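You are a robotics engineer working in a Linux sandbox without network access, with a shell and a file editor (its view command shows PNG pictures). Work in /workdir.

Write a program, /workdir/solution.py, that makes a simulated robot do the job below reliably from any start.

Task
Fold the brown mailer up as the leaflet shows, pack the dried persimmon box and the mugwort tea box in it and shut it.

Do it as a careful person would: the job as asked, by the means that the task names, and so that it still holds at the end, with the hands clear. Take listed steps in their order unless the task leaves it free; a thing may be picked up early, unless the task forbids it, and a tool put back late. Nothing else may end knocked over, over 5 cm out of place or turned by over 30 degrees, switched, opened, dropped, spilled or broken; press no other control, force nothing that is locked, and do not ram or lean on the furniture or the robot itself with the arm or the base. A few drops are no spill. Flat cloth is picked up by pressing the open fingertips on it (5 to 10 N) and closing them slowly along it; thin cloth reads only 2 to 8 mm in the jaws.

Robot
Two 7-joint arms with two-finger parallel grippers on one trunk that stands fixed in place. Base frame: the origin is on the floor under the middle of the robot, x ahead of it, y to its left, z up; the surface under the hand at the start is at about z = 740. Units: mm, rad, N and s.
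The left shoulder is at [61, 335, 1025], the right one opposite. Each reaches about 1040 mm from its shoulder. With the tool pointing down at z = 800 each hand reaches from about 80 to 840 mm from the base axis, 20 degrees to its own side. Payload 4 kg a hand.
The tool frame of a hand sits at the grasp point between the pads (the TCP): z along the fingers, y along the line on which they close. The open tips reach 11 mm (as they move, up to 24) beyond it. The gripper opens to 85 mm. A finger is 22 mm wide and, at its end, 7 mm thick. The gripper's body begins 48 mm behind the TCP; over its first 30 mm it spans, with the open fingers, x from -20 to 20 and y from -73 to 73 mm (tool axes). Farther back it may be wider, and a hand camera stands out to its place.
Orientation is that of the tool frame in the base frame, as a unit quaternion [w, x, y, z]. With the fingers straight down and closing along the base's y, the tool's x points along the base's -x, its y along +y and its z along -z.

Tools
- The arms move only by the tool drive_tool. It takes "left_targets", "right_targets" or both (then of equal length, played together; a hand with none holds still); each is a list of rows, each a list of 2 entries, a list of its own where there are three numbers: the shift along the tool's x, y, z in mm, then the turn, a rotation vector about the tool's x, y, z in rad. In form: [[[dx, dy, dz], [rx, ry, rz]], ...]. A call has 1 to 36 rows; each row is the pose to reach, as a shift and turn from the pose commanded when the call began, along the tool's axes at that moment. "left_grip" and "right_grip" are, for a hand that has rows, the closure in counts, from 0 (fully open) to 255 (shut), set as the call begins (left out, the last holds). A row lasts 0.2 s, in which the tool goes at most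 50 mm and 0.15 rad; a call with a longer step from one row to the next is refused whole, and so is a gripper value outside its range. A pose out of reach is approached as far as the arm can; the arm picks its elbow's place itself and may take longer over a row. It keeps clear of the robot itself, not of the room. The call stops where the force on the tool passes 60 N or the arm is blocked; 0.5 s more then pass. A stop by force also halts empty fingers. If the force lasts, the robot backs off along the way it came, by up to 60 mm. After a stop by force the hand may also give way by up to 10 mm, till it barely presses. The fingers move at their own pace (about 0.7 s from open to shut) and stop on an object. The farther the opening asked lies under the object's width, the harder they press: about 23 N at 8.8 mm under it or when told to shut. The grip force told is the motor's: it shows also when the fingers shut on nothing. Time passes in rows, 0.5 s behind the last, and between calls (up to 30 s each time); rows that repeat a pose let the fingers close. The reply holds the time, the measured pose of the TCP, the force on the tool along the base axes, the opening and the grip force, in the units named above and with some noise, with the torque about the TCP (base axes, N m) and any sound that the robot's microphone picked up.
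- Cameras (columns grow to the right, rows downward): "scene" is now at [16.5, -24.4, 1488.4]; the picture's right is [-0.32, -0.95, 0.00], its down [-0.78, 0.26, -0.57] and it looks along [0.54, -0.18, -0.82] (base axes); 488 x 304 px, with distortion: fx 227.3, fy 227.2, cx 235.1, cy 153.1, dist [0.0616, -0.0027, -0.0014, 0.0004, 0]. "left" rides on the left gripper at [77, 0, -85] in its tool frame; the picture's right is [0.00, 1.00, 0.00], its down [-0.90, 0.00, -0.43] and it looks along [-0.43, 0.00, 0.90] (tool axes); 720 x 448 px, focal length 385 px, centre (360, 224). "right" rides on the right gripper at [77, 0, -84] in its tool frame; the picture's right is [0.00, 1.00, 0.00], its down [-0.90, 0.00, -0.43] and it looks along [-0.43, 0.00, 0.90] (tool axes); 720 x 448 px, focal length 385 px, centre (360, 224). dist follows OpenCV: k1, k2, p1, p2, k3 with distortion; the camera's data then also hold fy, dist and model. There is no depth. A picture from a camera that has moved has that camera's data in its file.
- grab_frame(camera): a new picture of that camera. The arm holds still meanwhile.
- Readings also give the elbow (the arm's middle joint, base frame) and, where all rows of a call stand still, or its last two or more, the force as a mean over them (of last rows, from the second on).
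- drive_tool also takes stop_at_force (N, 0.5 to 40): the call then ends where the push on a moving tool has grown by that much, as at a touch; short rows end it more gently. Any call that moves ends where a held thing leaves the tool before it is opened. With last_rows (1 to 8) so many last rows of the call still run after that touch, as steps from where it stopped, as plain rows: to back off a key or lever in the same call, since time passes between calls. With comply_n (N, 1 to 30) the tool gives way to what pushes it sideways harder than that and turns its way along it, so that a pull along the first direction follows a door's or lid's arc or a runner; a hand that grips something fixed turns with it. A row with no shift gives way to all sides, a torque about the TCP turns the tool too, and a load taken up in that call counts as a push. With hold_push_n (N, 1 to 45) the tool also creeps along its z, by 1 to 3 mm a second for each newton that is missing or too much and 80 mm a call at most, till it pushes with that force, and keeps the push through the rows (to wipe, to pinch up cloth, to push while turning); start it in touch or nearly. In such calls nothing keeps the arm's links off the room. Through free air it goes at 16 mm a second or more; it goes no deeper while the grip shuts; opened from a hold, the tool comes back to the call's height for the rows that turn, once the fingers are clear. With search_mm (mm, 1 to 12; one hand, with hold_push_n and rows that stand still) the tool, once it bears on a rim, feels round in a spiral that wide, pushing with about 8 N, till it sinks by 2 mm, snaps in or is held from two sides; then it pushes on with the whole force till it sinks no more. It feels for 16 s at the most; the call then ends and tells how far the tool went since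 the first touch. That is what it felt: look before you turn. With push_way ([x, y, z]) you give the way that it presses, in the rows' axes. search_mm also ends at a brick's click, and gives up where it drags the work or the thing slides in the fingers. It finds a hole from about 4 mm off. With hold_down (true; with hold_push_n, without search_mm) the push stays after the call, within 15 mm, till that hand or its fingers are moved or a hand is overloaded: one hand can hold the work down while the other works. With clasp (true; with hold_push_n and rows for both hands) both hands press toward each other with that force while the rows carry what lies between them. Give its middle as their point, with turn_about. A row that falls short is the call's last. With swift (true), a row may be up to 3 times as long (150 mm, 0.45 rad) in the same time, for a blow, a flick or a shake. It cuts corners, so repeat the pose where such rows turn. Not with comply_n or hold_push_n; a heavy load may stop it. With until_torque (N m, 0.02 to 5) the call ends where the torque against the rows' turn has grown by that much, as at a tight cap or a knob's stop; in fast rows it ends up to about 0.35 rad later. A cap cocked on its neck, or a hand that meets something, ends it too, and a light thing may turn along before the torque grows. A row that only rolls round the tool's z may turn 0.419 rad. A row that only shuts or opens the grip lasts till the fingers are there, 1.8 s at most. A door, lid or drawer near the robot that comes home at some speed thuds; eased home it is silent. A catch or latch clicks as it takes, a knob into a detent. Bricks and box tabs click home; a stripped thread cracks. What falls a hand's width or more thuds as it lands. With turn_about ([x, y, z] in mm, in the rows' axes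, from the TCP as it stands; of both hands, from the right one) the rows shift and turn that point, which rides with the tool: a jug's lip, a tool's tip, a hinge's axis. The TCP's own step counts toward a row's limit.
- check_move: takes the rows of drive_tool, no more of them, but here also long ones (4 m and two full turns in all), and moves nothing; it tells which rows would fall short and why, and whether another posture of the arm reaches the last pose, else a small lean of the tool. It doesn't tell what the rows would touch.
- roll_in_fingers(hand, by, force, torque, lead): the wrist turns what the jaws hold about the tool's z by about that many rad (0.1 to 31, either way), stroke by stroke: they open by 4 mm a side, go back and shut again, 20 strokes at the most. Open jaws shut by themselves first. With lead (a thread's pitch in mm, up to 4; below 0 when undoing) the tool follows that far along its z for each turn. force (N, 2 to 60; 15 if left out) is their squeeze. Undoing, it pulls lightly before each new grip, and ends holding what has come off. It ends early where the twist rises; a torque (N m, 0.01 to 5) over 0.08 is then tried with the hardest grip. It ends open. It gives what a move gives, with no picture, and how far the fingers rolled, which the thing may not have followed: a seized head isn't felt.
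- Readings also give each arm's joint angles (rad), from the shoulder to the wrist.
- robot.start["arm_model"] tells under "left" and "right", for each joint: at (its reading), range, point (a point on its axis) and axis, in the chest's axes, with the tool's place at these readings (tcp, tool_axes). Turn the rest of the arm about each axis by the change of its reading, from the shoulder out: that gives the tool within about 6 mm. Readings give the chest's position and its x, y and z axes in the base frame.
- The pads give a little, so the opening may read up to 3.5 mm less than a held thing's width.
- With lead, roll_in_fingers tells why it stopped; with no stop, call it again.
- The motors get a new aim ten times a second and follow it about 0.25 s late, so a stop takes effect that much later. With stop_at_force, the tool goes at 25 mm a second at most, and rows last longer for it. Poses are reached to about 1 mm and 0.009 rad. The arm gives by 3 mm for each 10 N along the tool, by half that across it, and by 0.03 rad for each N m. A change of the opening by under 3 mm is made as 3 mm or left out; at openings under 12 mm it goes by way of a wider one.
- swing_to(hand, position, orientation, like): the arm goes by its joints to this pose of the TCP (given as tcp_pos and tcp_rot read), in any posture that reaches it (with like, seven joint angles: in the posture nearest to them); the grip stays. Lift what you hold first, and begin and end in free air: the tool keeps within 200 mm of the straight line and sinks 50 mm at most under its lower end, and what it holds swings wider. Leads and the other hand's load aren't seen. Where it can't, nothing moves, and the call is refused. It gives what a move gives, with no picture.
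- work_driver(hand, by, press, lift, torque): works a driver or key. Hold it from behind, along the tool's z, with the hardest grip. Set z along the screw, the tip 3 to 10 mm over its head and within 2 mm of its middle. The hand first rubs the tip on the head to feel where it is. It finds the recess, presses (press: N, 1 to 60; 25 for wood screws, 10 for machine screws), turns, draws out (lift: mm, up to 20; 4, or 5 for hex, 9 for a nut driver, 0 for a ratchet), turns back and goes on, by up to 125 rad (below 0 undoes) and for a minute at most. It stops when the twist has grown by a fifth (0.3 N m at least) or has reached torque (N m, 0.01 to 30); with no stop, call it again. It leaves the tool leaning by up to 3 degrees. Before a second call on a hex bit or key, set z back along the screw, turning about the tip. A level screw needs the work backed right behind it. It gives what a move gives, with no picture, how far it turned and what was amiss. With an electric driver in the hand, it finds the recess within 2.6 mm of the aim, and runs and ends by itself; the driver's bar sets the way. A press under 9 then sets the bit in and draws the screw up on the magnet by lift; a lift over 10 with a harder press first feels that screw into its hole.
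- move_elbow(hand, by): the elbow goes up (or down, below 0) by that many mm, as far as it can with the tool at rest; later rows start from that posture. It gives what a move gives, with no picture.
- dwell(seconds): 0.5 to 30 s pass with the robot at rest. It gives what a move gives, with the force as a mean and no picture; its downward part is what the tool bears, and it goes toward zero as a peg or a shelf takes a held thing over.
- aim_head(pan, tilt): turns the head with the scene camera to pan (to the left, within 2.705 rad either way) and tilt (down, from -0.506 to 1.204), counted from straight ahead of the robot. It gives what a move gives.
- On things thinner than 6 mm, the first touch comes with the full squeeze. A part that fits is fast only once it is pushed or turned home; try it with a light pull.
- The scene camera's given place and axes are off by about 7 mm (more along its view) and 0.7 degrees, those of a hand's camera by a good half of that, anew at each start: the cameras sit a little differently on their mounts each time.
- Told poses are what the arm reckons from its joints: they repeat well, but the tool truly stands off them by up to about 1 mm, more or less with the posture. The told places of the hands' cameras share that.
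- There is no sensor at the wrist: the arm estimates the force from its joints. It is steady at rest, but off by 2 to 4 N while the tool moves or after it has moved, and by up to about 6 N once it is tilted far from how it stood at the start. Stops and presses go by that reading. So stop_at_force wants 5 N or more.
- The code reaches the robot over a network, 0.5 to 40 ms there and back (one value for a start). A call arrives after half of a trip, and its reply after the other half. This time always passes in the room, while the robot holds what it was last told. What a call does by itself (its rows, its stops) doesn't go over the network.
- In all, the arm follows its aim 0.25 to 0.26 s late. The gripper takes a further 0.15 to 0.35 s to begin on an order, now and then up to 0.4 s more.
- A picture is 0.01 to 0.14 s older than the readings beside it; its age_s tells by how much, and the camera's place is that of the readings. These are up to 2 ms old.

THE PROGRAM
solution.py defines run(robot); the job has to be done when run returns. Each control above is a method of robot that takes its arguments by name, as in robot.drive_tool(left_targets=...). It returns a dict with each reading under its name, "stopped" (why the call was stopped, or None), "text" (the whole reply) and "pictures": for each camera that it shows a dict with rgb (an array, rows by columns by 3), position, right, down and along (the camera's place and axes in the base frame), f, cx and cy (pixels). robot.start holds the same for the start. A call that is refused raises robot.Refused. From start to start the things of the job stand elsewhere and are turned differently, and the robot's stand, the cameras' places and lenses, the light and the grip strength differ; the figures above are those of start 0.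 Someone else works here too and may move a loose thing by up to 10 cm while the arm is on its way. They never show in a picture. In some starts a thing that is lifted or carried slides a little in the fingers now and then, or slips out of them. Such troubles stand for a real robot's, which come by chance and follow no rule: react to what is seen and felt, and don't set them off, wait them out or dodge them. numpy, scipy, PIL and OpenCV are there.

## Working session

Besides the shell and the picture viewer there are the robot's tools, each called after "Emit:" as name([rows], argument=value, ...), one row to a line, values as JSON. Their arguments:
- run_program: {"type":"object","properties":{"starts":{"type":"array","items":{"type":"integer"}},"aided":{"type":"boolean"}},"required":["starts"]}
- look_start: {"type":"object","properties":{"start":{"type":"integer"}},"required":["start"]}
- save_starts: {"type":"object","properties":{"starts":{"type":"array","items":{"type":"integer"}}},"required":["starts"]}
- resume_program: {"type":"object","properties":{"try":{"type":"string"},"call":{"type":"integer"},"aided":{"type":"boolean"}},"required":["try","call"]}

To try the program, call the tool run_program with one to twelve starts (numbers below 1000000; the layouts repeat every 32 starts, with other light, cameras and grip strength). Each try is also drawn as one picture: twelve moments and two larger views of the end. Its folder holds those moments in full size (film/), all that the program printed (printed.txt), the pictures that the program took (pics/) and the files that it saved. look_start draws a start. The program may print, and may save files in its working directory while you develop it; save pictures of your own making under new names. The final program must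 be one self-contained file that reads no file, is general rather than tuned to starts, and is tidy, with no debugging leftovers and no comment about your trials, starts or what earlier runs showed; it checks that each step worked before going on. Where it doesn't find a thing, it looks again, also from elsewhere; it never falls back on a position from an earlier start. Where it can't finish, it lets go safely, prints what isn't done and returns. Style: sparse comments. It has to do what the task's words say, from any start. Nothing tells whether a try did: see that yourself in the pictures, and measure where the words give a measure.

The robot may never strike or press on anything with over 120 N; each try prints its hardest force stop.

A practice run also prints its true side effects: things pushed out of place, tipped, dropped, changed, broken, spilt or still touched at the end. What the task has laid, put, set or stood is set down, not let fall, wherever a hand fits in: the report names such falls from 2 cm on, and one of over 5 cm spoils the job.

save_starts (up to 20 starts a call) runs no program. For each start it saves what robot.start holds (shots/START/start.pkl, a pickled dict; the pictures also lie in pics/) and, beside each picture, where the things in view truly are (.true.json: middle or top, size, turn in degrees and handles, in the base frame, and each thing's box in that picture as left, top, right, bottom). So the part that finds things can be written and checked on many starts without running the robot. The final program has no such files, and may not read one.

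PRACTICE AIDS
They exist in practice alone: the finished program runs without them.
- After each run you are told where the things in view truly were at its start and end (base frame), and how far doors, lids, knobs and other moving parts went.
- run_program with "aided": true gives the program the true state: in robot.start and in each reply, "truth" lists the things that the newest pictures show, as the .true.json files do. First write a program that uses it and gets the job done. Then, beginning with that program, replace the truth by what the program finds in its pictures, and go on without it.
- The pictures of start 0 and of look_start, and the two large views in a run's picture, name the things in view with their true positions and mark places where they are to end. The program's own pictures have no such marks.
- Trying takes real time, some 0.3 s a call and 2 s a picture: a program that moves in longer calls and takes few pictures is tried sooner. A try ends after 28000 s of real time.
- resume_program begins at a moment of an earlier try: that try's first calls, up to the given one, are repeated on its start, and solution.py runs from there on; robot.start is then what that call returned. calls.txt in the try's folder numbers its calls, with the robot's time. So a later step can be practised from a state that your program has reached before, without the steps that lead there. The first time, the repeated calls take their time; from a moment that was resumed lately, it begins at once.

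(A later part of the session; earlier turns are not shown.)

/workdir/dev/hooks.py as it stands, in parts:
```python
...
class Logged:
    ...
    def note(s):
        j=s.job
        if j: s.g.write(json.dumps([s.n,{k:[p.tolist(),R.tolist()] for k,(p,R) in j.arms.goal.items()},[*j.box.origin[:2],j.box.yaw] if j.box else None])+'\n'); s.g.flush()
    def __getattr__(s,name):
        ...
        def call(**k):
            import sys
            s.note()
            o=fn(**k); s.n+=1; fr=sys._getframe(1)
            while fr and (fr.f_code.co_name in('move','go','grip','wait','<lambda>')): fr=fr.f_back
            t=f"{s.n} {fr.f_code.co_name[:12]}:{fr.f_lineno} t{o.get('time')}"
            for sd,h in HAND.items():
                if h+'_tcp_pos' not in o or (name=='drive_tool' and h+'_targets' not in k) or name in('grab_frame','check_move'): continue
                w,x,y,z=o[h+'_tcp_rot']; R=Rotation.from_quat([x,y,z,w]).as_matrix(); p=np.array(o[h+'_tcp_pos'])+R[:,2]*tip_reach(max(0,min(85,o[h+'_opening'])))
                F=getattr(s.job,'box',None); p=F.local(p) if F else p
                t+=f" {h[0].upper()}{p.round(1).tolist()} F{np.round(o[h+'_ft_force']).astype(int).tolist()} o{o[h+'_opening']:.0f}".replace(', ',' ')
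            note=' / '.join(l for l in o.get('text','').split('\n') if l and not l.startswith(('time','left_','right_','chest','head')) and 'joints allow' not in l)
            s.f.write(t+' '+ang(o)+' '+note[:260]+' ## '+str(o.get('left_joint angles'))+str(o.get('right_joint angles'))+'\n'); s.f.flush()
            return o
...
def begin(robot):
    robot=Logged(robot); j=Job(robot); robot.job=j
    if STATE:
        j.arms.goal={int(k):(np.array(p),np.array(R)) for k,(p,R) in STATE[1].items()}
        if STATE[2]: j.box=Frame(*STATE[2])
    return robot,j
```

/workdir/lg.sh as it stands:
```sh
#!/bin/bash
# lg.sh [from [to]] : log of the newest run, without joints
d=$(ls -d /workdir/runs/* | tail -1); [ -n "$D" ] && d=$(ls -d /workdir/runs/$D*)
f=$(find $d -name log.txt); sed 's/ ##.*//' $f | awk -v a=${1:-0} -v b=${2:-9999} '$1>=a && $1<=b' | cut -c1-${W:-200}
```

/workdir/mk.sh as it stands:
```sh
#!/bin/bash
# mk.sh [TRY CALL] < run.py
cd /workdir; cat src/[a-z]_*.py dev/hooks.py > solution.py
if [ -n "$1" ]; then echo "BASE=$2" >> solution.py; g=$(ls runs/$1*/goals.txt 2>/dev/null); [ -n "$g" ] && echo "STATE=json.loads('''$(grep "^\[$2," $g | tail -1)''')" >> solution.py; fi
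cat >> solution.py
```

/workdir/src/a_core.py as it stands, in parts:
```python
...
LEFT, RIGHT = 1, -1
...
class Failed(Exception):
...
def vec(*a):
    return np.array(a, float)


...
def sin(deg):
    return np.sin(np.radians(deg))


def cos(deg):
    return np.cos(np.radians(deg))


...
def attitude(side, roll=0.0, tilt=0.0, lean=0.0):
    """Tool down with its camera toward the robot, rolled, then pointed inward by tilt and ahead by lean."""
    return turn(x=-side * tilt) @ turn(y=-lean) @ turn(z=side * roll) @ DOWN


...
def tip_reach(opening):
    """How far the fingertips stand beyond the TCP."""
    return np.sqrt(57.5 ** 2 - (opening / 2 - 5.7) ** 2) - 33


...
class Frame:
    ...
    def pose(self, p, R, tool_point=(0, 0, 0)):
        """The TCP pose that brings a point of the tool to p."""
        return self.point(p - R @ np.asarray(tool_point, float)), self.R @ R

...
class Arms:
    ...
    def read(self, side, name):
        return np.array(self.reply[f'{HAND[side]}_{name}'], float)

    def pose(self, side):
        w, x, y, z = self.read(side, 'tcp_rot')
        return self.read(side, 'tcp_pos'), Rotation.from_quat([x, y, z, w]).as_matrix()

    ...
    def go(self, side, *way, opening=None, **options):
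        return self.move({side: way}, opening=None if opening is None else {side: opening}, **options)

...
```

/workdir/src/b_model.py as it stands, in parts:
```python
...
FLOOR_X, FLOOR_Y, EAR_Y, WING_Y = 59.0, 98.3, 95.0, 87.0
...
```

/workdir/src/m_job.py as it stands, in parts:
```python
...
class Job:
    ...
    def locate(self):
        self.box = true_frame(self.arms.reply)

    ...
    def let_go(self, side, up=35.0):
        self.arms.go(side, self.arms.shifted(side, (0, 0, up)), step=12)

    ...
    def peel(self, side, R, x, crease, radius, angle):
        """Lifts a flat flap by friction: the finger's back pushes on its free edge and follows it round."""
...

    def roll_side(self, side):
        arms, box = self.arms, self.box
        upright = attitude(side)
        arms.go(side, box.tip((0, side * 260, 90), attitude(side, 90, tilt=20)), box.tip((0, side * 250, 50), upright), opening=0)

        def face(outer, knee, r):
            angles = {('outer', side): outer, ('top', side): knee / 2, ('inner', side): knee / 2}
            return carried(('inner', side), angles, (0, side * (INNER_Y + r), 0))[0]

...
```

Emit:
resume_program(try="030_start4", call=110, aided=true)

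```text
start 4: the program ran to its end; ended at 246 s after 10 calls; force stops 0; side effects: none; picture: runs/031_start4/film.png
truly, at the start (base frame, mm): brown mailer middle [569.0, -169.0, 741.0], turned -45.0 degrees; dried persimmon box middle [643.0, 215.0, 750.0], turned -99.0 degrees; brown mailer inside top [572.0, -166.0, 743.0], turned -45.0 degrees; mugwort tea box middle [680.0, -475.0, 749.0], turned -90.0 degrees; brown mailer left inner wall middle [428.0, -28.0, 741.0], turned to 0.0 degrees (shut 90.0, open 0.0); brown mailer left wall top middle [452.0, -52.0, 741.0], turned to 0.0 degrees (shut 90.0, open 0.0); brown mailer left outer wall middle [477.0, -77.0, 741.0], turned to -0.0 degrees (shut 90.0, open 0.0); brown mailer left back ear middle [546.0, -20.0, 741.0], turned to 0.0 degrees (shut 90.0, open 0.0); brown mailer left front ear middle [420.0, -146.0, 741.0], turned to -0.0 degrees (shut 90.0, open 0.0); brown mailer front wall middle [505.0, -233.0, 741.0], turned to 0.0 degrees (shut 90.0, open 0.0); brown mailer right front ear middle [592.0, -317.0, 741.0], turned to -0.0 degrees (shut 90.0, open 0.0); brown mailer left lid wing middle [618.0, 37.0, 741.0], turned to 0.0 degrees (shut 90.0, open 0.0); brown mailer right outer wall middle [661.0, -260.0, 741.0], turned to -0.0 degrees (shut 90.0, open 0.0); brown mailer back wall middle [633.0, -104.0, 741.0], turned to -0.0 degrees (shut 90.0, open 0.0); brown mailer right wall top middle [686.0, -285.0, 741.0], turned to 0.0 degrees (shut 90.0, open 0.0); brown mailer right inner wall middle [710.0, -309.0, 741.0], turned to 0.0 degrees (shut 90.0, open 0.0)
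truly, at the end (base frame, mm): brown mailer middle [513.0, -27.0, 741.0], turned -87.0 degrees; dried persimmon box middle [643.0, 215.0, 750.0], turned -99.0 degrees; brown mailer inside top [517.0, -27.0, 743.0], turned -87.0 degrees; mugwort tea box middle [680.0, -475.0, 749.0], turned -90.0 degrees; brown mailer left wall top middle [507.0, 68.0, 804.0], turned to 92.5 degrees (shut 90.0, open 0.0); brown mailer left lid wing middle [568.0, 87.0, 863.0], turned to 0.1 degrees (shut 90.0, open 0.0); brown mailer right lid wing middle [580.0, -134.0, 863.0], turned to 2.0 degrees (shut 90.0, open 0.0); brown mailer right front ear middle [486.0, -127.0, 771.0], turned to 83.1 degrees (shut 90.0, open 0.0); brown mailer left inner wall middle [507.0, 64.0, 773.0], turned to 86.8 degrees (shut 90.0, open 0.0); brown mailer left outer wall middle [507.0, 71.0, 773.0], turned to 89.6 degrees (shut 90.0, open 0.0); brown mailer right back ear middle [552.0, -123.0, 772.0], turned to 82.6 degrees (shut 90.0, open 0.0); brown mailer left front ear middle [475.0, 66.0, 771.0], turned to 89.5 degrees (shut 90.0, open 0.0); brown mailer right outer wall middle [520.0, -157.0, 742.0], turned to 0.4 degrees (shut 90.0, open 0.0); brown mailer lid middle [575.0, -24.0, 862.0], turned to -1.5 degrees (shut 90.0, open 0.0); brown mailer right wall top middle [522.0, -192.0, 742.0], turned to -0.1 degrees (shut 90.0, open 0.0); brown mailer front wall middle [454.0, -31.0, 773.0], turned to 90.6 degrees (shut 90.0, open 0.0)
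truly, parts that move: brown mailer left inner wall turns from 90 (shut) to 0 (open) degrees: 0 at the start, 0 to 109.3 on the way, 86.8 at the end; brown mailer left wall top turns from 90 (shut) to 0 (open) degrees: 0 at the start, 0 to 98.2 on the way, 92.5 at the end; brown mailer left outer wall turns from 90 (shut) to 0 (open) degrees: -0 at the start, -0 to 90.4 on the way, 89.6 at the end; brown mailer left back ear turns from 90 (shut) to 0 (open) degrees: 0 at the start, 0 to 0 on the way, 0 at the end; brown mailer left front ear turns from 90 (shut) to 0 (open) degrees: -0 at the start, -0 to 90 on the way, 89.5 at the end; brown mailer front wall turns from 90 (shut) to 0 (open) degrees: 0 at the start, 0 to 91.2 on the way, 90.6 at the end; brown mailer right front ear turns from 90 (shut) to 0 (open) degrees: -0 at the start, -0 to 88.3 on the way, 83.1 at the end; brown mailer left lid wing turns from 90 (shut) to 0 (open) degrees: 0 at the start, 0 to 0.1 on the way, 0.1 at the end
```

```bash
cd /workdir && W=250 ./lg.sh
```

```text
111 run:464 t233.1 L[-1.0 93.0 85.1] F[1 -1 0] o0 bw=89.5 lfe=89.5 liw=101.9 low=89.7 lwt=77.3 l=-5.0 rbe=86.8 rfe=86.5 M[512, -26, 742] 3 0 
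112 run:465 t234.7 L[0.1 93.3 70.4] F[0 -2 2] o0 bw=89.5 lfe=89.5 liw=101.6 low=89.7 lwt=77.6 l=-5.0 rbe=86.8 rfe=86.5 M[512, -26, 742] 3 0 
113 run:466 t236.3 L[-0.5 92.6 66.7] F[-2 -2 7] o0 bw=89.5 lfe=89.6 liw=98.5 low=90.1 lwt=80.8 l=-5.0 rbe=86.8 rfe=86.5 M[512, -26, 741] 3 0 heard: click, click
114 run:466 t237.6 L[-0.4 92.0 66.3] F[-2 -2 16] o0 bw=89.5 lfe=90.0 liw=96.2 low=90.4 lwt=83.1 l=-5.0 rbe=86.8 rfe=86.5 M[512, -26, 741] 3 0 
115 run:466 t238.9 L[-0.3 91.8 65.0] F[-4 0 24] o0 bw=89.5 lfe=90.0 liw=86.7 low=90.4 lwt=93.6 l=-4.9 rbe=86.8 rfe=86.5 M[512, -26, 741] 3 0 
116 run:467 t240.4 L[-0.4 94.0 90.7] F[0 -2 -1] o0 bw=89.5 lfe=89.5 liw=86.8 low=89.6 lwt=92.6 l=-5.0 rbe=86.7 rfe=86.4 M[512, -26, 742] 3 0 
117 run:468 tNone bw=89.5 lfe=89.5 liw=86.8 low=89.6 lwt=92.6 l=-5.0 rbe=86.7 rfe=86.4 M[512, -26, 742] 3 0 taken
118 let_go:246 t242.2 R[-1.9 -97.8 84.3] F[1 1 0] o28 fw=90.6 lfe=89.5 liw=86.8 low=89.6 lwt=92.5 l=-1.5 rbe=82.6 rfe=83.1 rlw=2.0 M[513, -27, 741] 3 0 
119 run:469 t245.7 L[-0.2 93.8 90.4] F[0 -2 -1] o0 R[-1.8 -98.0 83.9] F[1 1 0] o28 fw=90.6 lfe=89.5 liw=86.8 low=89.6 lwt=92.5 l=-1.5 rbe=82.6 rfe=83.1 rlw=2.0 M[513, -27, 741] 3 0 
120 run:469 tNone fw=90.6 lfe=89.5 liw=86.8 low=89.6 lwt=92.5 l=-1.5 rbe=82.6 rfe=83.1 rlw=2.0 M[513, -27, 741] 3 0 taken
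```

```bash
cd /workdir && python3 - <<'E'
s=open('src/m_job.py').read()
i=s.index('    def roll_side(self, side):')
s=s[:i]+'''    def hold_ears(self, side):
        """Stands the front and back walls up by drawing two ears together and pressing them on the floor."""
        arms, R = self.arms, attitude(side, 270)

        def at(z, opening):
            return self.box.tip((0, side * 100, z), R, opening)

        arms.go(side, self.box.tip((-3, side * 70, 90), attitude(side, 270, 10)), at(90, 0))
        arms.go(side, at(78, 66), opening=66, rest=3)
        arms.go(side, at(61, 66), step=5)
        arms.go(side, at(55, 46), opening=46, step=3, rest=1)
        arms.go(side, at(43, 28), opening=28, step=3, rest=1)

    def roll_side(self, side):
        arms, box = self.arms, self.box

        def tip(y, z, tilt=0.0):
            return box.tip((0, side * y, z), attitude(side, tilt=tilt))

        def pad(y, z, opening, tilt=0.0):
            return box.pose(vec(0, side * y, z), attitude(side, tilt=tilt),
                            (0, -side * opening / 2, tip_reach(opening)))

        def under(a):
            r = np.interp(a, (0, 20, 53, 90), (128, 120, 108, 104))
            return tip(FLOOR_Y + r * cos(a), r * sin(a), 28)

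        def over(a):
            r = np.interp(a, (90, 150, 175, 195, 222), (40, 42, 47, 53, 59))
            return tip(FLOOR_Y + r * cos(a), 64.3 + r * sin(a), np.interp(a, (90, 160), (28, 0)))

        arms.go(side, tip(243, 40, 20), tip(240, 7, 28), tip(227, 7, 28), step=15)
        arms.go(side, *(under(a) for a in np.arange(7.5, 88, 4)))
        arms.go(side, *(over(a) for a in range(96, 223, 7)))
        arms.go(side, *(over(a) for a in range(205, 99, -15)), tip(125, 112), tip(150, 110))
        arms.go(side, pad(150, 92, 66, 10), opening=66, rest=2)
        arms.go(side, pad(118, 88, 66, 10), pad(98, 87, 66, 10), pad(78, 79, 66, 10), pad(60, 65, 66, 5),
                pad(50, 52, 66), step=8)
        for y, z in ((53, 38), (60, 24), (65, 13), (70, 9), (75, 9), (78, 9), (81, 9), (84, 9)):
            arms.go(side, pad(y, z, 101 - y), opening=101 - y, step=5, rest=1)
        arms.go(side, pad(90, 10, 9.5), opening=0, step=2, rest=3)
        arms.go(side, pad(90, 10, 9.5), opening=30, rest=2)
        arms.go(side, tip(95, 80), step=25)
        arms.go(side, tip(93, 80), opening=0, rest=2)
        arms.go(side, tip(92, 70), tip(92, 52), step=4, rest=1)
'''
open('src/m_job.py','w').write(s)
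s=open('dev/hooks.py').read()
s=s.replace("o{o[h+'_opening']:.0f}\"","o{o[h+'_opening']:.0f}/{o[h+'_grip_force']:.0f}\"")
open('dev/hooks.py','w').write(s)
E
cat > run2.py <<'E'
def run(robot):
    robot,j=begin(robot); j.locate(); arms,box=j.arms,j.box; side=RIGHT
    arms.go(LEFT,box.tip((0,93,70),attitude(LEFT)),box.tip((0,93,47),attitude(LEFT)),step=5)
    arms.go(side, box.tip((0, side * 230, 110), attitude(side, 250)), box.tip((0, side * 247, 60), attitude(side, 180)),opening=0)
    j.peel(side,attitude(side,180),0,166,63.3,60)
    arms.go(side, box.tip((0, side * 250, 70), attitude(side, 90)), box.tip((0, side * 247, 60), attitude(side, 0,10)))
    j.locate(); j.roll_side(side); j.let_go(RIGHT,50); j.let_go(LEFT,50); robot.grab_frame(camera='scene')
    robot.note()
E
./mk.sh 031 120 < run2.py; cat > lq.sh <<'E'
#!/bin/bash
W=260 ./lg.sh "$@" | grep -v taken | sed -E "s/ (${X:-[lr][bf]e})=[^ ]*//g; s/ l=-1 / /"
E
```

```text
(no output)
```

Emit:
resume_program(try="031_start4", call=120, aided=true)

```text
start 4: the program ran to its end; ended at 308 s after 29 calls; force stops 0; side effects: parcel right side is still touched; parcel right roll is still touched; parcel right inner is still touched; picture: runs/032_start4/film.png
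truly, at the start (base frame, mm): brown mailer middle [569.0, -169.0, 741.0], turned -45.0 degrees; dried persimmon box middle [643.0, 215.0, 750.0], turned -99.0 degrees; brown mailer inside top [572.0, -166.0, 743.0], turned -45.0 degrees; mugwort tea box middle [680.0, -475.0, 749.0], turned -90.0 degrees; brown mailer left inner wall middle [428.0, -28.0, 741.0], turned to 0.0 degrees (shut 90.0, open 0.0); brown mailer left wall top middle [452.0, -52.0, 741.0], turned to 0.0 degrees (shut 90.0, open 0.0); brown mailer left outer wall middle [477.0, -77.0, 741.0], turned to -0.0 degrees (shut 90.0, open 0.0); brown mailer left back ear middle [546.0, -20.0, 741.0], turned to 0.0 degrees (shut 90.0, open 0.0); brown mailer left front ear middle [420.0, -146.0, 741.0], turned to -0.0 degrees (shut 90.0, open 0.0); brown mailer front wall middle [505.0, -233.0, 741.0], turned to 0.0 degrees (shut 90.0, open 0.0); brown mailer right front ear middle [592.0, -317.0, 741.0], turned to -0.0 degrees (shut 90.0, open 0.0); brown mailer left lid wing middle [618.0, 37.0, 741.0], turned to 0.0 degrees (shut 90.0, open 0.0); brown mailer right outer wall middle [661.0, -260.0, 741.0], turned to -0.0 degrees (shut 90.0, open 0.0); brown mailer back wall middle [633.0, -104.0, 741.0], turned to -0.0 degrees (shut 90.0, open 0.0); brown mailer right wall top middle [686.0, -285.0, 741.0], turned to 0.0 degrees (shut 90.0, open 0.0); brown mailer right inner wall middle [710.0, -309.0, 741.0], turned to 0.0 degrees (shut 90.0, open 0.0)
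truly, at the end (base frame, mm): brown mailer middle [515.0, -43.0, 781.0], turned -87.0 degrees; dried persimmon box middle [643.0, 215.0, 750.0], turned -99.0 degrees; brown mailer inside top [519.0, -43.0, 782.0], turned -87.0 degrees; mugwort tea box middle [680.0, -475.0, 749.0], turned -90.0 degrees; brown mailer right outer wall middle [520.0, -141.0, 851.0], turned to 52.6 degrees (shut 90.0, open 0.0); brown mailer right inner wall middle [519.0, -119.0, 894.0], turned to 90.9 degrees (shut 90.0, open 0.0); brown mailer right wall top middle [520.0, -149.0, 885.0], turned to 2.1 degrees (shut 90.0, open 0.0); brown mailer right front ear middle [486.0, -121.0, 847.0], turned to 86.8 degrees (shut 90.0, open 0.0); brown mailer left wall top middle [509.0, 69.0, 800.0], turned to 95.0 degrees (shut 90.0, open 0.0); brown mailer left inner wall middle [510.0, 53.0, 773.0], turned to 85.3 degrees (shut 90.0, open 0.0); brown mailer left outer wall middle [510.0, 60.0, 770.0], turned to 89.6 degrees (shut 90.0, open 0.0); brown mailer lid middle [574.0, 8.0, 891.0], turned to -1.4 degrees (shut 90.0, open 0.0); brown mailer left front ear middle [477.0, 54.0, 770.0], turned to 89.5 degrees (shut 90.0, open 0.0); brown mailer left back ear middle [543.0, 58.0, 771.0], turned to 89.5 degrees (shut 90.0, open 0.0); brown mailer right lid wing middle [579.0, -93.0, 936.0], turned to 2.0 degrees (shut 90.0, open 0.0); brown mailer front wall middle [455.0, -34.0, 809.0], turned to 89.7 degrees (shut 90.0, open 0.0)
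truly, parts that move: brown mailer left inner wall turns from 90 (shut) to 0 (open) degrees: 0 at the start, 0 to 102.1 on the way, 85.3 at the end; brown mailer left wall top turns from 90 (shut) to 0 (open) degrees: 0 at the start, 0 to 95.1 on the way, 95 at the end; brown mailer left outer wall turns from 90 (shut) to 0 (open) degrees: -0 at the start, -0 to 90.4 on the way, 89.6 at the end; brown mailer left back ear turns from 90 (shut) to 0 (open) degrees: 0 at the start, 0 to 89.5 on the way, 89.5 at the end; brown mailer left front ear turns from 90 (shut) to 0 (open) degrees: -0 at the start, -0 to 90.1 on the way, 89.5 at the end; brown mailer front wall turns from 90 (shut) to 0 (open) degrees: 0 at the start, 0 to 91.2 on the way, 89.7 at the end; brown mailer right front ear turns from 90 (shut) to 0 (open) degrees: -0 at the start, -0 to 89.5 on the way, 86.8 at the end; brown mailer left lid wing turns from 90 (shut) to 0 (open) degrees: 0 at the start, 0 to 0 on the way, 0 at the end
```

```bash
cd /workdir && X='l[a-z]*|rlw' ./lq.sh
```

```text
121 run:463 t248.3 L[-0.2 93.2 65.0] F[-5 5 32] o0/11 bw=89 fw=91 rbe=83 rfe=83 M[513, -27, 741] 3 0 
122 run:464 t251.6 R[-1.2 -247.2 59.4] F[0 -1 1] o0/16 bw=89 fw=91 rfe=83 M[513, -27, 741] 3 0 
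123 peel:276 t252.5 R[-0.7 -245.6 7.5] F[0 -1 1] o0/15 bw=89 fw=91 rbe=83 rfe=83 M[513, -27, 741] 3 0 
124 peel:277 t254.5 R[-0.9 -234.2 0.1] F[-1 -7 5] o0/15 bw=89 fw=91 rbe=83 rfe=83 M[513, -27, 741] 3 0 
125 peel:278 t257.4 R[-1.2 -203.6 51.3] F[-2 -4 4] o0/15 fw=91 rbe=83 rfe=83 riw=46 rwt=14 M[513, -27, 741] 3 0 
126 peel:279 t259.3 R[-0.8 -210.4 63.3] F[1 0 1] o0/15 bw=89 fw=91 rfe=83 riw=19 rwt=1 M[513, -27, 741] 3 0 
127 run:466 t264.6 R[-0.9 -248.2 59.6] F[0 -1 1] o0/15 bw=89 fw=91 riw=19 rwt=1 M[513, -28, 741] 3 0 
128 roll_side:391 t266.3 R[-0.1 -231.2 7.3] F[-4 -7 3] o0/15 bw=89 fw=91 rbe=83 rfe=83 riw=20 rwt=1 M[513, -28, 741] 3 0 
129 roll_side:392 t271.1 R[-1.5 -104.2 103.9] F[-2 -2 2] o0/15 fw=90 rbe=87 rfe=88 riw=46 row=64 rwt=15 M[513, -28, 741] 3 0 
130 roll_side:393 t275.4 R[-1.3 -54.5 24.1] F[0 2 1] o0/15 bw=89 fw=90 rbe=90 rfe=90 riw=132 row=89 rwt=12 M[514, -28, 741] 3 0 
131 roll_side:394 t278.3 R[-1.3 -150.5 109.9] F[1 0 1] o0/14 fw=90 rbe=85 rfe=86 riw=66 row=45 rwt=4 M[514, -28, 741] 3 0 
132 roll_side:395 t279.7 R[-1.0 -183.4 86.1] F[0 0 1] o66/0 fw=90 rbe=85 rfe=86 riw=66 row=45 rwt=4 M[514, -28, 741] 3 0 
133 roll_side:396 t283.4 R[-1.1 -84.5 52.1] F[1 -3 3] o66/0 bw=89 fw=90 rbe=89 rfe=89 riw=109 row=81 rwt=9 M[514, -28, 741] 3 0 
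134 roll_side:399 t284.7 R[-0.3 -77.6 46.3] F[-2 -4 16] o58/12 bw=89 fw=90 rbe=89 rfe=89 riw=67 row=86 rwt=1 M[514, -28, 741] 3 0 
135 roll_side:399 t286.6 R[0.1 -82.9 31.8] F[0 -3 8] o65/11 bw=89 fw=90 rbe=89 rfe=89 riw=88 row=79 M[514, -28, 741] 3 0 
136 roll_side:399 t287.9 R[-0.1 -86.1 23.0] F[-1 -5 11] o66/11 bw=89 fw=90 rbe=88 rfe=88 riw=98 row=74 rwt=2 M[514, -28, 741] 3 0 
137 roll_side:399 t288.8 R[-0.2 -89.3 21.1] F[-2 -6 15] o65/11 bw=89 fw=90 rbe=88 rfe=88 riw=103 row=71 rwt=2 M[514, -28, 741] 3 0 
138 roll_side:399 t289.7 R[0.2 -91.4 20.1] F[-1 -5 11] o65/11 bw=89 fw=90 rbe=88 rfe=88 riw=105 row=68 rwt=2 M[514, -28, 741] 3 0 
139 roll_side:399 t290.7 R[0.1 -92.6 19.8] F[-1 -4 10] o65/10 bw=89 fw=90 rbe=88 rfe=88 riw=106 row=67 rwt=2 M[514, -28, 741] 3 0 
140 roll_side:399 t291.6 R[-0.0 -93.6 19.4] F[-2 -4 9] o65/10 bw=89 fw=90 rbe=88 rfe=88 riw=106 row=66 rwt=3 M[514, -28, 741] 3 0 
141 roll_side:399 t292.5 R[0.1 -94.8 18.4] F[0 -4 7] o65/10 bw=89 fw=90 rbe=88 rfe=88 riw=107 row=65 rwt=3 M[514, -28, 741] 3 0 
142 roll_side:400 t294.0 R[0.1 -96.4 18.4] F[1 -2 5] o65/9 bw=89 fw=90 rbe=87 rfe=88 riw=107 row=64 rwt=4 M[514, -28, 741] 3 0 
143 roll_side:401 t300.4 R[-0.1 -96.7 19.1] F[1 -2 2] o65/9 bw=89 fw=90 rbe=87 rfe=88 riw=107 row=64 rwt=4 M[514, -28, 741] 3 0 
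144 roll_side:402 t301.7 R[-1.5 -95.8 85.5] F[2 -1 -2] o64/10 fw=90 rbe=86 rfe=87 riw=95 row=55 rwt=2 M[515, -39, 771] 2 18 
145 roll_side:403 t302.9 R[-1.1 -93.8 85.8] F[1 -1 0] o64/10 fw=90 rbe=87 rfe=87 riw=92 row=58 rwt=2 M[515, -40, 770] 3 17 
146 roll_side:404 t305.2 R[-0.9 -93.2 58.4] F[0 -2 4] o64/11 bw=89 fw=90 rbe=88 rfe=88 riw=90 row=73 rwt=-1 M[515, -43, 756] 3 9 
147 let_go:246 t306.7 R[-1.2 -92.5 107.8] F[3 -1 1] o64/9 fw=90 rbe=86 rfe=87 riw=91 row=51 rwt=3 M[515, -42, 781] 2 24 
148 let_go:246 t308.4 L[-0.2 94.3 97.8] F[1 -1 0] o0/14 fw=90 rbe=86 rfe=87 riw=91 row=53 rwt=2 M[515, -43, 781] 3 24 
```

```bash
cd /workdir && python3 - <<'E'
s=open('src/m_job.py').read()
i=s.index('        def under(a):\n            r = np.interp(a, (0, 20'); k=s.index('        arms.go(side, pad(150, 92')
s=s[:i]+'''        def under(a):
            r = np.interp(a, (0, 20, 53, 80), (128, 120, 108, 92))
            return tip(FLOOR_Y + r * cos(a), r * sin(a), 28)

        arms.go(side, tip(243, 40, 20), tip(240, 7, 28), tip(227, 7, 28), step=15)
        arms.go(side, *(under(a) for a in np.arange(8, 81, 4)))
        for k in ((103, 87, 18), (94, 80, 8), (85, 73), (78, 63), (66, 44)):
            arms.go(side, tip(*k), step=4)
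        arms.go(side, tip(66, 70), tip(90, 105), tip(125, 112), tip(150, 110), step=15)
'''+s[k:]
open('src/m_job.py','w').write(s)
E
cat > run2.py <<'E'
def run(robot):
    robot,j=begin(robot); j.locate(); arms,box=j.arms,j.box; side=RIGHT
    j.roll_side(side); j.let_go(RIGHT,50); j.let_go(LEFT,50); robot.grab_frame(camera='scene')
    robot.note()
E
./mk.sh 032 127 < run2.py
```

```text
(no output)
```

Emit:
resume_program(try="032_start4", call=127, aided=true)

```text
start 4: the program ran to its end; ended at 312 s after 26 calls; force stops 0; side effects: parcel right side is still touched; parcel right roll is still touched; parcel right inner is still touched; picture: runs/033_start4/film.png
truly, at the start (base frame, mm): brown mailer middle [569.0, -169.0, 741.0], turned -45.0 degrees; dried persimmon box middle [643.0, 215.0, 750.0], turned -99.0 degrees; brown mailer inside top [572.0, -166.0, 743.0], turned -45.0 degrees; mugwort tea box middle [680.0, -475.0, 749.0], turned -90.0 degrees; brown mailer left inner wall middle [428.0, -28.0, 741.0], turned to 0.0 degrees (shut 90.0, open 0.0); brown mailer left wall top middle [452.0, -52.0, 741.0], turned to 0.0 degrees (shut 90.0, open 0.0); brown mailer left outer wall middle [477.0, -77.0, 741.0], turned to -0.0 degrees (shut 90.0, open 0.0); brown mailer left back ear middle [546.0, -20.0, 741.0], turned to 0.0 degrees (shut 90.0, open 0.0); brown mailer left front ear middle [420.0, -146.0, 741.0], turned to -0.0 degrees (shut 90.0, open 0.0); brown mailer front wall middle [505.0, -233.0, 741.0], turned to 0.0 degrees (shut 90.0, open 0.0); brown mailer right front ear middle [592.0, -317.0, 741.0], turned to -0.0 degrees (shut 90.0, open 0.0); brown mailer left lid wing middle [618.0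, 37.0, 741.0], turned to 0.0 degrees (shut 90.0, open 0.0); brown mailer right outer wall middle [661.0, -260.0, 741.0], turned to -0.0 degrees (shut 90.0, open 0.0); brown mailer back wall middle [633.0, -104.0, 741.0], turned to -0.0 degrees (shut 90.0, open 0.0); brown mailer right wall top middle [686.0, -285.0, 741.0], turned to 0.0 degrees (shut 90.0, open 0.0); brown mailer right inner wall middle [710.0, -309.0, 741.0], turned to 0.0 degrees (shut 90.0, open 0.0)
truly, at the end (base frame, mm): brown mailer middle [516.0, -44.0, 782.0], turned -87.0 degrees; dried persimmon box middle [643.0, 215.0, 750.0], turned -99.0 degrees; brown mailer inside top [520.0, -43.0, 783.0], turned -87.0 degrees; mugwort tea box middle [680.0, -475.0, 749.0], turned -90.0 degrees; brown mailer right outer wall middle [521.0, -141.0, 852.0], turned to 51.5 degrees (shut 90.0, open 0.0); brown mailer right inner wall middle [519.0, -122.0, 900.0], turned to 80.0 degrees (shut 90.0, open 0.0); brown mailer right front ear middle [487.0, -121.0, 848.0], turned to 87.0 degrees (shut 90.0, open 0.0); brown mailer right wall top middle [521.0, -150.0, 886.0], turned to 3.7 degrees (shut 90.0, open 0.0); brown mailer right back ear middle [552.0, -118.0, 849.0], turned to 86.7 degrees (shut 90.0, open 0.0); brown mailer left wall top middle [509.0, 68.0, 800.0], turned to 95.0 degrees (shut 90.0, open 0.0); brown mailer left lid wing middle [568.0, 109.0, 848.0], turned to 0.1 degrees (shut 90.0, open 0.0); brown mailer left inner wall middle [510.0, 53.0, 773.0], turned to 85.3 degrees (shut 90.0, open 0.0); brown mailer left outer wall middle [510.0, 59.0, 770.0], turned to 89.6 degrees (shut 90.0, open 0.0); brown mailer lid middle [573.0, 9.0, 892.0], turned to -1.4 degrees (shut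 90.0, open 0.0); brown mailer left front ear middle [478.0, 53.0, 770.0], turned to 89.5 degrees (shut 90.0, open 0.0); brown mailer right lid wing middle [578.0, -92.0, 938.0], turned to 2.0 degrees (shut 90.0, open 0.0)
truly, parts that move: brown mailer left inner wall turns from 90 (shut) to 0 (open) degrees: 0 at the start, 0 to 86.8 on the way, 85.3 at the end; brown mailer left wall top turns from 90 (shut) to 0 (open) degrees: 0 at the start, 0 to 95.1 on the way, 95 at the end; brown mailer left outer wall turns from 90 (shut) to 0 (open) degrees: -0 at the start, -0 to 90.4 on the way, 89.6 at the end; brown mailer left back ear turns from 90 (shut) to 0 (open) degrees: 0 at the start, 0 to 0 on the way, 0 at the end; brown mailer left front ear turns from 90 (shut) to 0 (open) degrees: -0 at the start, -0 to 90.1 on the way, 89.5 at the end; brown mailer front wall turns from 90 (shut) to 0 (open) degrees: 0 at the start, 0 to 90.6 on the way, 90.2 at the end; brown mailer right front ear turns from 90 (shut) to 0 (open) degrees: -0 at the start, -0 to 117.8 on the way, 87 at the end; brown mailer left lid wing turns from 90 (shut) to 0 (open) degrees: 0 at the start, 0 to 0.1 on the way, 0.1 at the end
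```

```bash
cd /workdir && X='l[a-z]*|rlw' ./lq.sh
```

```text
128 roll_side:387 t266.3 R[-0.5 -231.3 6.5] F[-4 -8 3] o0/15 bw=89 fw=91 rfe=83 riw=19 rwt=1 M[513, -28, 741] 3 0 
129 roll_side:388 t270.7 R[-1.3 -115.2 90.7] F[-2 -2 2] o0/15 rbe=86 rfe=87 riw=64 row=50 rwt=16 M[514, -28, 741] 3 0 
130 roll_side:390 t272.0 R[-1.5 -103.5 87.2] F[-1 -2 3] o0/14 rbe=86 rfe=87 riw=73 row=55 rwt=16 M[514, -28, 741] 3 0 
131 roll_side:390 t273.3 R[-1.2 -95.3 80.1] F[-1 -3 0] o0/15 rbe=87 rfe=87 riw=84 row=57 rwt=15 M[514, -28, 741] 3 0 
132 roll_side:390 t274.7 R[-1.4 -86.1 73.3] F[0 -1 1] o0/15 rbe=87 rfe=88 riw=94 row=62 rwt=15 M[514, -28, 741] 3 0 
133 roll_side:390 t276.0 R[-0.9 -79.6 65.0] F[0 -4 7] o0/11 rbe=87 rfe=88 riw=104 row=63 rwt=14 M[514, -28, 741] 3 0 
134 roll_side:390 t277.7 R[-0.3 -73.6 63.0] F[-9 -18 39] o0/11 rbe=119 rfe=118 riw=106 row=68 rwt=12 M[514, -28, 741] 3 0 
135 roll_side:391 t280.2 R[-1.2 -150.9 109.2] F[0 -1 1] o0/15 rbe=85 rfe=86 riw=57 row=33 rwt=4 M[514, -28, 741] 3 0 
136 roll_side:392 t281.6 R[-1.5 -183.6 85.6] F[0 -1 1] o66/0 rbe=84 rfe=85 riw=67 row=32 rwt=6 M[514, -28, 741] 3 0 
137 roll_side:393 t286.1 R[-0.9 -83.8 52.4] F[1 -3 1] o66/0 fw=90 rbe=88 rfe=89 riw=57 row=74 rwt=5 M[514, -28, 741] 3 0 
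138 roll_side:396 t287.4 R[-0.2 -77.6 47.7] F[-5 -5 16] o56/11 fw=90 rbe=89 rfe=89 riw=54 row=86 rwt=1 M[514, -28, 741] 3 0 
139 roll_side:396 t289.2 R[0.3 -82.1 35.9] F[-2 -3 13] o66/13 fw=90 rbe=89 rfe=89 riw=73 row=79 rwt=2 M[514, -28, 741] 3 0 
140 roll_side:396 t291.0 R[-0.0 -85.6 24.5] F[-2 -5 9] o70/12 bw=90 fw=90 rbe=88 rfe=88 riw=90 row=73 rwt=1 M[514, -28, 741] 3 0 
141 roll_side:396 t292.0 R[0.1 -88.0 20.9] F[0 -4 9] o70/12 bw=90 fw=90 rbe=88 rfe=88 riw=95 row=70 rwt=2 M[514, -28, 741] 3 0 
142 roll_side:396 t292.9 R[0.1 -89.4 20.7] F[-1 -4 8] o70/12 fw=90 rbe=88 rfe=88 riw=95 row=69 rwt=2 M[514, -28, 741] 3 0 
143 roll_side:396 t293.8 R[0.2 -90.5 20.2] F[-1 -3 7] o70/11 fw=90 rbe=88 rfe=88 riw=95 row=67 rwt=3 M[514, -28, 741] 3 0 
144 roll_side:396 t294.8 R[-0.0 -92.5 19.9] F[-1 -4 4] o70/10 fw=90 rbe=88 rfe=88 riw=96 row=66 rwt=5 M[514, -28, 741] 3 0 
145 roll_side:396 t295.7 R[-0.1 -93.3 19.5] F[-1 -3 5] o70/10 fw=90 rbe=88 rfe=88 riw=96 row=65 rwt=5 M[514, -28, 741] 3 0 
146 roll_side:397 t297.2 R[0.1 -95.1 19.1] F[2 -2 2] o70/10 fw=90 rbe=88 rfe=88 riw=96 row=63 rwt=5 M[514, -28, 741] 3 0 
147 roll_side:398 t303.1 R[-0.2 -95.2 19.1] F[2 -3 3] o70/10 fw=90 rbe=88 rfe=88 riw=96 row=63 rwt=5 M[514, -28, 741] 3 0 
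148 roll_side:399 t304.9 R[-0.7 -95.3 87.9] F[2 -1 -1] o68/11 rbe=87 rfe=87 riw=82 row=55 rwt=5 M[516, -41, 772] 3 18 
149 roll_side:400 t306.0 R[-0.9 -93.3 88.0] F[2 -1 0] o68/11 rbe=87 rfe=88 riw=80 row=58 rwt=4 M[516, -41, 771] 3 18 
150 roll_side:401 t308.3 R[-0.8 -93.7 60.8] F[2 -2 5] o68/12 fw=90 rbe=88 rfe=88 riw=78 row=72 M[516, -45, 757] 3 9 
151 let_go:246 t309.8 R[-1.4 -92.2 109.7] F[1 0 1] o68/11 rbe=86 rfe=87 riw=80 row=50 rwt=4 M[516, -43, 782] 3 25 
152 let_go:246 t311.5 L[-0.2 94.7 97.9] F[0 -2 0] o0/15 rbe=87 rfe=87 riw=80 row=52 rwt=4 M[516, -44, 782] 3 24 
```

```bash
cd /workdir && python3 - <<'E'
s=open('src/m_job.py').read()
i=s.index('    def roll_side(self, side):')
s=s[:i]+'''    def crease_side(self, side):
        """Stands the outer wall up, then breaks the first of the two creases at its top by a push close to it."""
        arms, box = self.arms, self.box

        def tip(y, z, tilt):
            return box.tip((0, side * y, z), attitude(side, 180, tilt))

        def about(a, r, tilt=55.0):
            return tip(FLOOR_Y + r * cos(a), r * sin(a), tilt)

        def sweep(a):
            return about(a, np.interp(a, (0, 20, 50), (128, 120, 114)), np.interp(a, (12, 45), (28, 55)))

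        arms.go(side, tip(243, 40, 20), tip(240, 7, 28), tip(227, 7, 28), step=15)
        arms.go(side, *(sweep(a) for a in np.arange(8, 105, 4)))
        arms.go(side, *(about(a, 116) for a in (90, 75, 60, 45)), about(33, 82))
        arms.go(side, *(about(a, 82) for a in range(40, 93, 4)))
        for k in ((88, 81, 55), (82, 77, 55), (77, 71, 52), (74, 65, 50)):
            arms.go(side, tip(*k), step=3)
        arms.go(side, tip(80, 78, 55), about(85, 84), about(65, 84), about(45, 84), about(35, 125, 45), step=20)

    def roll_side(self, side):
        arms, box = self.arms, self.box

        def tip(y, z):
            return box.tip((0, side * y, z), attitude(side))

        def pad(y, z, opening, tilt=0.0):
            return box.pose(vec(0, side * y, z), attitude(side, tilt=tilt),
                            (0, -side * opening / 2, tip_reach(opening)))

        arms.go(side, box.tip((0, side * 240, 100), attitude(side, 120, 10)), tip(225, 92))
        arms.go(side, pad(160, 90, 66, 10), opening=66, rest=2)
        arms.go(side, pad(118, 86, 66, 10), pad(98, 85, 66, 10), pad(78, 78, 66, 10), step=8)
        arms.go(side, pad(60, 65, 66, 5), pad(50, 52, 66), step=8)
        for y, z in ((53, 38), (60, 24), (65, 13), (70, 9), (75, 9), (78, 9), (81, 9), (84, 9)):
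            arms.go(side, pad(y, z, 101 - y), opening=101 - y, step=5, rest=1)
        arms.go(side, pad(90, 10, 9.5), opening=0, step=2, rest=3)
        if arms.read(side, 'opening') > 13:
            raise Failed('the inner wall does not go home')
        arms.go(side, pad(90, 10, 9.5), opening=30, rest=2)
        arms.go(side, tip(95, 80), step=25)
        arms.go(side, tip(93, 80), opening=0, rest=2)
        arms.go(side, tip(92, 70), tip(92, 52), step=4, rest=1)
'''
open('src/m_job.py','w').write(s)
E
cat > run2.py <<'E'
def run(robot):
    robot,j=begin(robot); j.locate(); arms,box=j.arms,j.box; side=RIGHT
    try:
        j.crease_side(side); j.roll_side(side); j.let_go(RIGHT,50); j.let_go(LEFT,50); robot.grab_frame(camera='scene')
    except Failed as e: print(e)
    robot.note()
E
./mk.sh 032 126 < run2.py
```

```text
(no output)
```

Emit:
resume_program(try="032_start4", call=126, aided=true)

```text
start 4: the program ran to its end; ended at 314 s after 29 calls; force stops 0; side effects: none; picture: runs/034_start4/film.png
truly, at the start (base frame, mm): brown mailer middle [569.0, -169.0, 741.0], turned -45.0 degrees; dried persimmon box middle [643.0, 215.0, 750.0], turned -99.0 degrees; brown mailer inside top [572.0, -166.0, 743.0], turned -45.0 degrees; mugwort tea box middle [680.0, -475.0, 749.0], turned -90.0 degrees; brown mailer left inner wall middle [428.0, -28.0, 741.0], turned to 0.0 degrees (shut 90.0, open 0.0); brown mailer left wall top middle [452.0, -52.0, 741.0], turned to 0.0 degrees (shut 90.0, open 0.0); brown mailer left outer wall middle [477.0, -77.0, 741.0], turned to -0.0 degrees (shut 90.0, open 0.0); brown mailer left back ear middle [546.0, -20.0, 741.0], turned to 0.0 degrees (shut 90.0, open 0.0); brown mailer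 left front ear middle [420.0, -146.0, 741.0], turned to -0.0 degrees (shut 90.0, open 0.0); brown mailer front wall middle [505.0, -233.0, 741.0], turned to 0.0 degrees (shut 90.0, open 0.0); brown mailer right front ear middle [592.0, -317.0, 741.0], turned to -0.0 degrees (shut 90.0, open 0.0); brown mailer left lid wing middle [618.0, 37.0, 741.0], turned to 0.0 degrees (shut 90.0, open 0.0); brown mailer right outer wall middle [661.0, -260.0, 741.0], turned to -0.0 degrees (shut 90.0, open 0.0); brown mailer back wall middle [633.0, -104.0, 741.0], turned to -0.0 degrees (shut 90.0, open 0.0); brown mailer right wall top middle [686.0, -285.0, 741.0], turned to 0.0 degrees (shut 90.0, open 0.0); brown mailer right inner wall middle [710.0, -309.0, 741.0], turned to 0.0 degrees (shut 90.0, open 0.0)
truly, at the end (base frame, mm): brown mailer middle [513.0, -27.0, 741.0], turned -87.0 degrees; dried persimmon box middle [643.0, 215.0, 750.0], turned -99.0 degrees; brown mailer inside top [517.0, -27.0, 743.0], turned -87.0 degrees; mugwort tea box middle [680.0, -475.0, 749.0], turned -90.0 degrees; brown mailer left wall top middle [508.0, 68.0, 804.0], turned to 93.1 degrees (shut 90.0, open 0.0); brown mailer right wall top middle [519.0, -123.0, 804.0], turned to 93.3 degrees (shut 90.0, open 0.0); brown mailer left lid wing middle [569.0, 86.0, 863.0], turned to 0.1 degrees (shut 90.0, open 0.0); brown mailer right lid wing middle [581.0, -134.0, 863.0], turned to 2.0 degrees (shut 90.0, open 0.0); brown mailer left outer wall middle [507.0, 71.0, 773.0], turned to 89.6 degrees (shut 90.0, open 0.0); brown mailer left inner wall middle [508.0, 64.0, 773.0], turned to 86.3 degrees (shut 90.0, open 0.0); brown mailer right outer wall middle [519.0, -126.0, 773.0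], turned to 89.6 degrees (shut 90.0, open 0.0); brown mailer right inner wall middle [518.0, -119.0, 773.0], turned to 86.1 degrees (shut 90.0, open 0.0); brown mailer left front ear middle [475.0, 66.0, 772.0], turned to 89.5 degrees (shut 90.0, open 0.0); brown mailer left back ear middle [541.0, 69.0, 772.0], turned to 89.5 degrees (shut 90.0, open 0.0); brown mailer right front ear middle [486.0, -124.0, 772.0], turned to 89.5 degrees (shut 90.0, open 0.0); brown mailer right back ear middle [552.0, -120.0, 772.0], turned to 89.5 degrees (shut 90.0, open 0.0)
truly, parts that move: brown mailer left inner wall turns from 90 (shut) to 0 (open) degrees: 0 at the start, 0 to 86.8 on the way, 86.3 at the end; brown mailer left wall top turns from 90 (shut) to 0 (open) degrees: 0 at the start, 0 to 94.2 on the way, 93.1 at the end; brown mailer left outer wall turns from 90 (shut) to 0 (open) degrees: -0 at the start, -0 to 90.4 on the way, 89.6 at the end; brown mailer left back ear turns from 90 (shut) to 0 (open) degrees: 0 at the start, 0 to 89.5 on the way, 89.5 at the end; brown mailer left front ear turns from 90 (shut) to 0 (open) degrees: -0 at the start, -0 to 90.1 on the way, 89.5 at the end; brown mailer front wall turns from 90 (shut) to 0 (open) degrees: 0 at the start, 0 to 90.6 on the way, 89.7 at the end; brown mailer right front ear turns from 90 (shut) to 0 (open) degrees: -0 at the start, -0 to 90.1 on the way, 89.5 at the end; brown mailer left lid wing turns from 90 (shut) to 0 (open) degrees: 0 at the start, 0 to 0.1 on the way, 0.1 at the end
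```

```bash
cd /workdir && X='l[a-z]*|rlw|[bf]w|r[bf]e' ./lq.sh
```

```text
127 crease_side:386 t261.4 R[-0.7 -231.0 6.9] F[-3 -6 3] o0/15 riw=19 rwt=2 M[513, -27, 741] 3 0 
128 crease_side:387 t267.7 R[-1.2 -71.3 111.0] F[-4 -3 2] o0/15 riw=35 row=85 rwt=10 M[513, -28, 741] 3 0 
129 crease_side:388 t269.2 R[-0.6 -167.8 45.1] F[-3 -1 1] o0/15 riw=20 row=40 rwt=3 M[513, -28, 741] 3 0 
130 crease_side:389 t273.3 R[-0.8 -96.0 81.9] F[-3 -5 1] o0/15 riw=20 row=90 rwt=4 M[514, -28, 741] 3 0 
131 crease_side:391 t274.4 R[-1.0 -91.4 79.9] F[-4 -7 3] o0/11 riw=27 row=90 rwt=11 M[514, -28, 741] 3 0 
132 crease_side:391 t275.6 R[-0.8 -87.6 78.3] F[-4 -11 7] o0/15 riw=32 row=90 rwt=25 M[514, -28, 741] 3 0 
133 crease_side:391 t276.7 R[-0.5 -81.6 73.8] F[-4 -12 11] o0/15 riw=26 row=90 rwt=58 M[514, -28, 741] 3 0 
134 crease_side:391 t277.8 R[-0.4 -74.0 67.6] F[-3 -3 7] o0/15 riw=25 row=87 rwt=90 M[514, -28, 741] 3 0 
135 crease_side:392 t280.5 R[-1.0 -201.7 71.2] F[-3 -4 0] o0/15 riw=20 row=50 rwt=47 M[514, -28, 741] 3 0 
136 roll_side:404 t286.0 R[-1.1 -226.4 90.4] F[0 -1 1] o0/14 riw=20 row=50 rwt=47 M[514, -28, 741] 3 0 
137 roll_side:405 t287.4 R[-0.8 -193.1 83.8] F[-1 -2 1] o66/0 riw=20 row=50 rwt=47 M[514, -28, 741] 3 0 
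138 roll_side:406 t290.3 R[-0.8 -111.3 71.3] F[-1 -2 2] o66/0 riw=24 row=78 rwt=64 M[514, -28, 741] 3 0 
139 roll_side:407 t291.8 R[-0.6 -83.2 52.5] F[-1 -2 1] o66/0 riw=29 row=90 rwt=80 M[514, -28, 741] 3 0 
140 roll_side:409 t293.1 R[-0.7 -77.7 37.8] F[2 -2 3] o49/0 riw=36 row=88 rwt=91 M[514, -28, 741] 3 0 
141 roll_side:409 t294.5 R[-1.1 -81.2 23.8] F[0 1 3] o41/1 riw=45 row=89 rwt=98 M[514, -28, 741] 3 0 
142 roll_side:409 t295.8 R[-1.3 -83.5 13.0] F[0 -1 4] o36/0 riw=56 row=89 rwt=98 M[514, -28, 741] 3 0 
143 roll_side:409 t297.2 R[-0.7 -85.4 9.2] F[0 0 3] o32/1 riw=61 row=89 rwt=98 M[514, -28, 741] 3 0 
144 roll_side:409 t298.7 R[-1.0 -86.2 8.4] F[1 3 1] o28/4 riw=66 row=89 rwt=96 M[514, -28, 742] 3 0 
145 roll_side:409 t299.6 R[-0.9 -86.9 8.6] F[1 4 0] o26/5 riw=73 row=89 rwt=91 M[514, -28, 742] 3 0 
146 roll_side:409 t301.0 R[-0.9 -88.6 8.7] F[1 4 1] o23/6 riw=82 row=89 rwt=84 M[514, -28, 741] 3 0 
147 roll_side:409 t302.4 R[-1.0 -89.9 9.2] F[0 4 2] o20/7 riw=90 row=89 rwt=79 M[514, -28, 741] 3 0 
148 roll_side:410 t304.0 R[-0.8 -95.8 9.6] F[0 0 3] o9/21 riw=109 row=90 rwt=72 M[514, -29, 741] 3 0 
149 roll_side:413 t305.5 R[-0.9 -95.9 9.7] F[0 -1 2] o30/0 riw=100 row=90 rwt=79 M[514, -29, 741] 3 0 
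150 roll_side:414 t306.6 R[-0.9 -96.4 80.1] F[2 -1 1] o30/0 riw=100 row=90 rwt=79 M[514, -29, 741] 3 0 
151 roll_side:415 t308.5 R[-1.3 -94.1 79.6] F[0 -1 0] o0/15 riw=100 row=90 rwt=80 M[514, -29, 741] 3 0 
152 roll_side:416 t310.9 R[-0.8 -91.3 65.3] F[-6 -3 24] o0/15 riw=86 row=90 rwt=94 M[515, -29, 741] 3 0 heard: click, click
153 let_go:246 t312.4 R[-0.9 -93.6 102.1] F[1 0 0] o0/16 riw=86 row=90 rwt=93 M[515, -29, 741] 3 0 
154 let_go:246 t314.1 L[0.0 94.4 97.6] F[0 1 0] o0/15 riw=86 row=90 rwt=93 M[513, -27, 741] 3 0 
```

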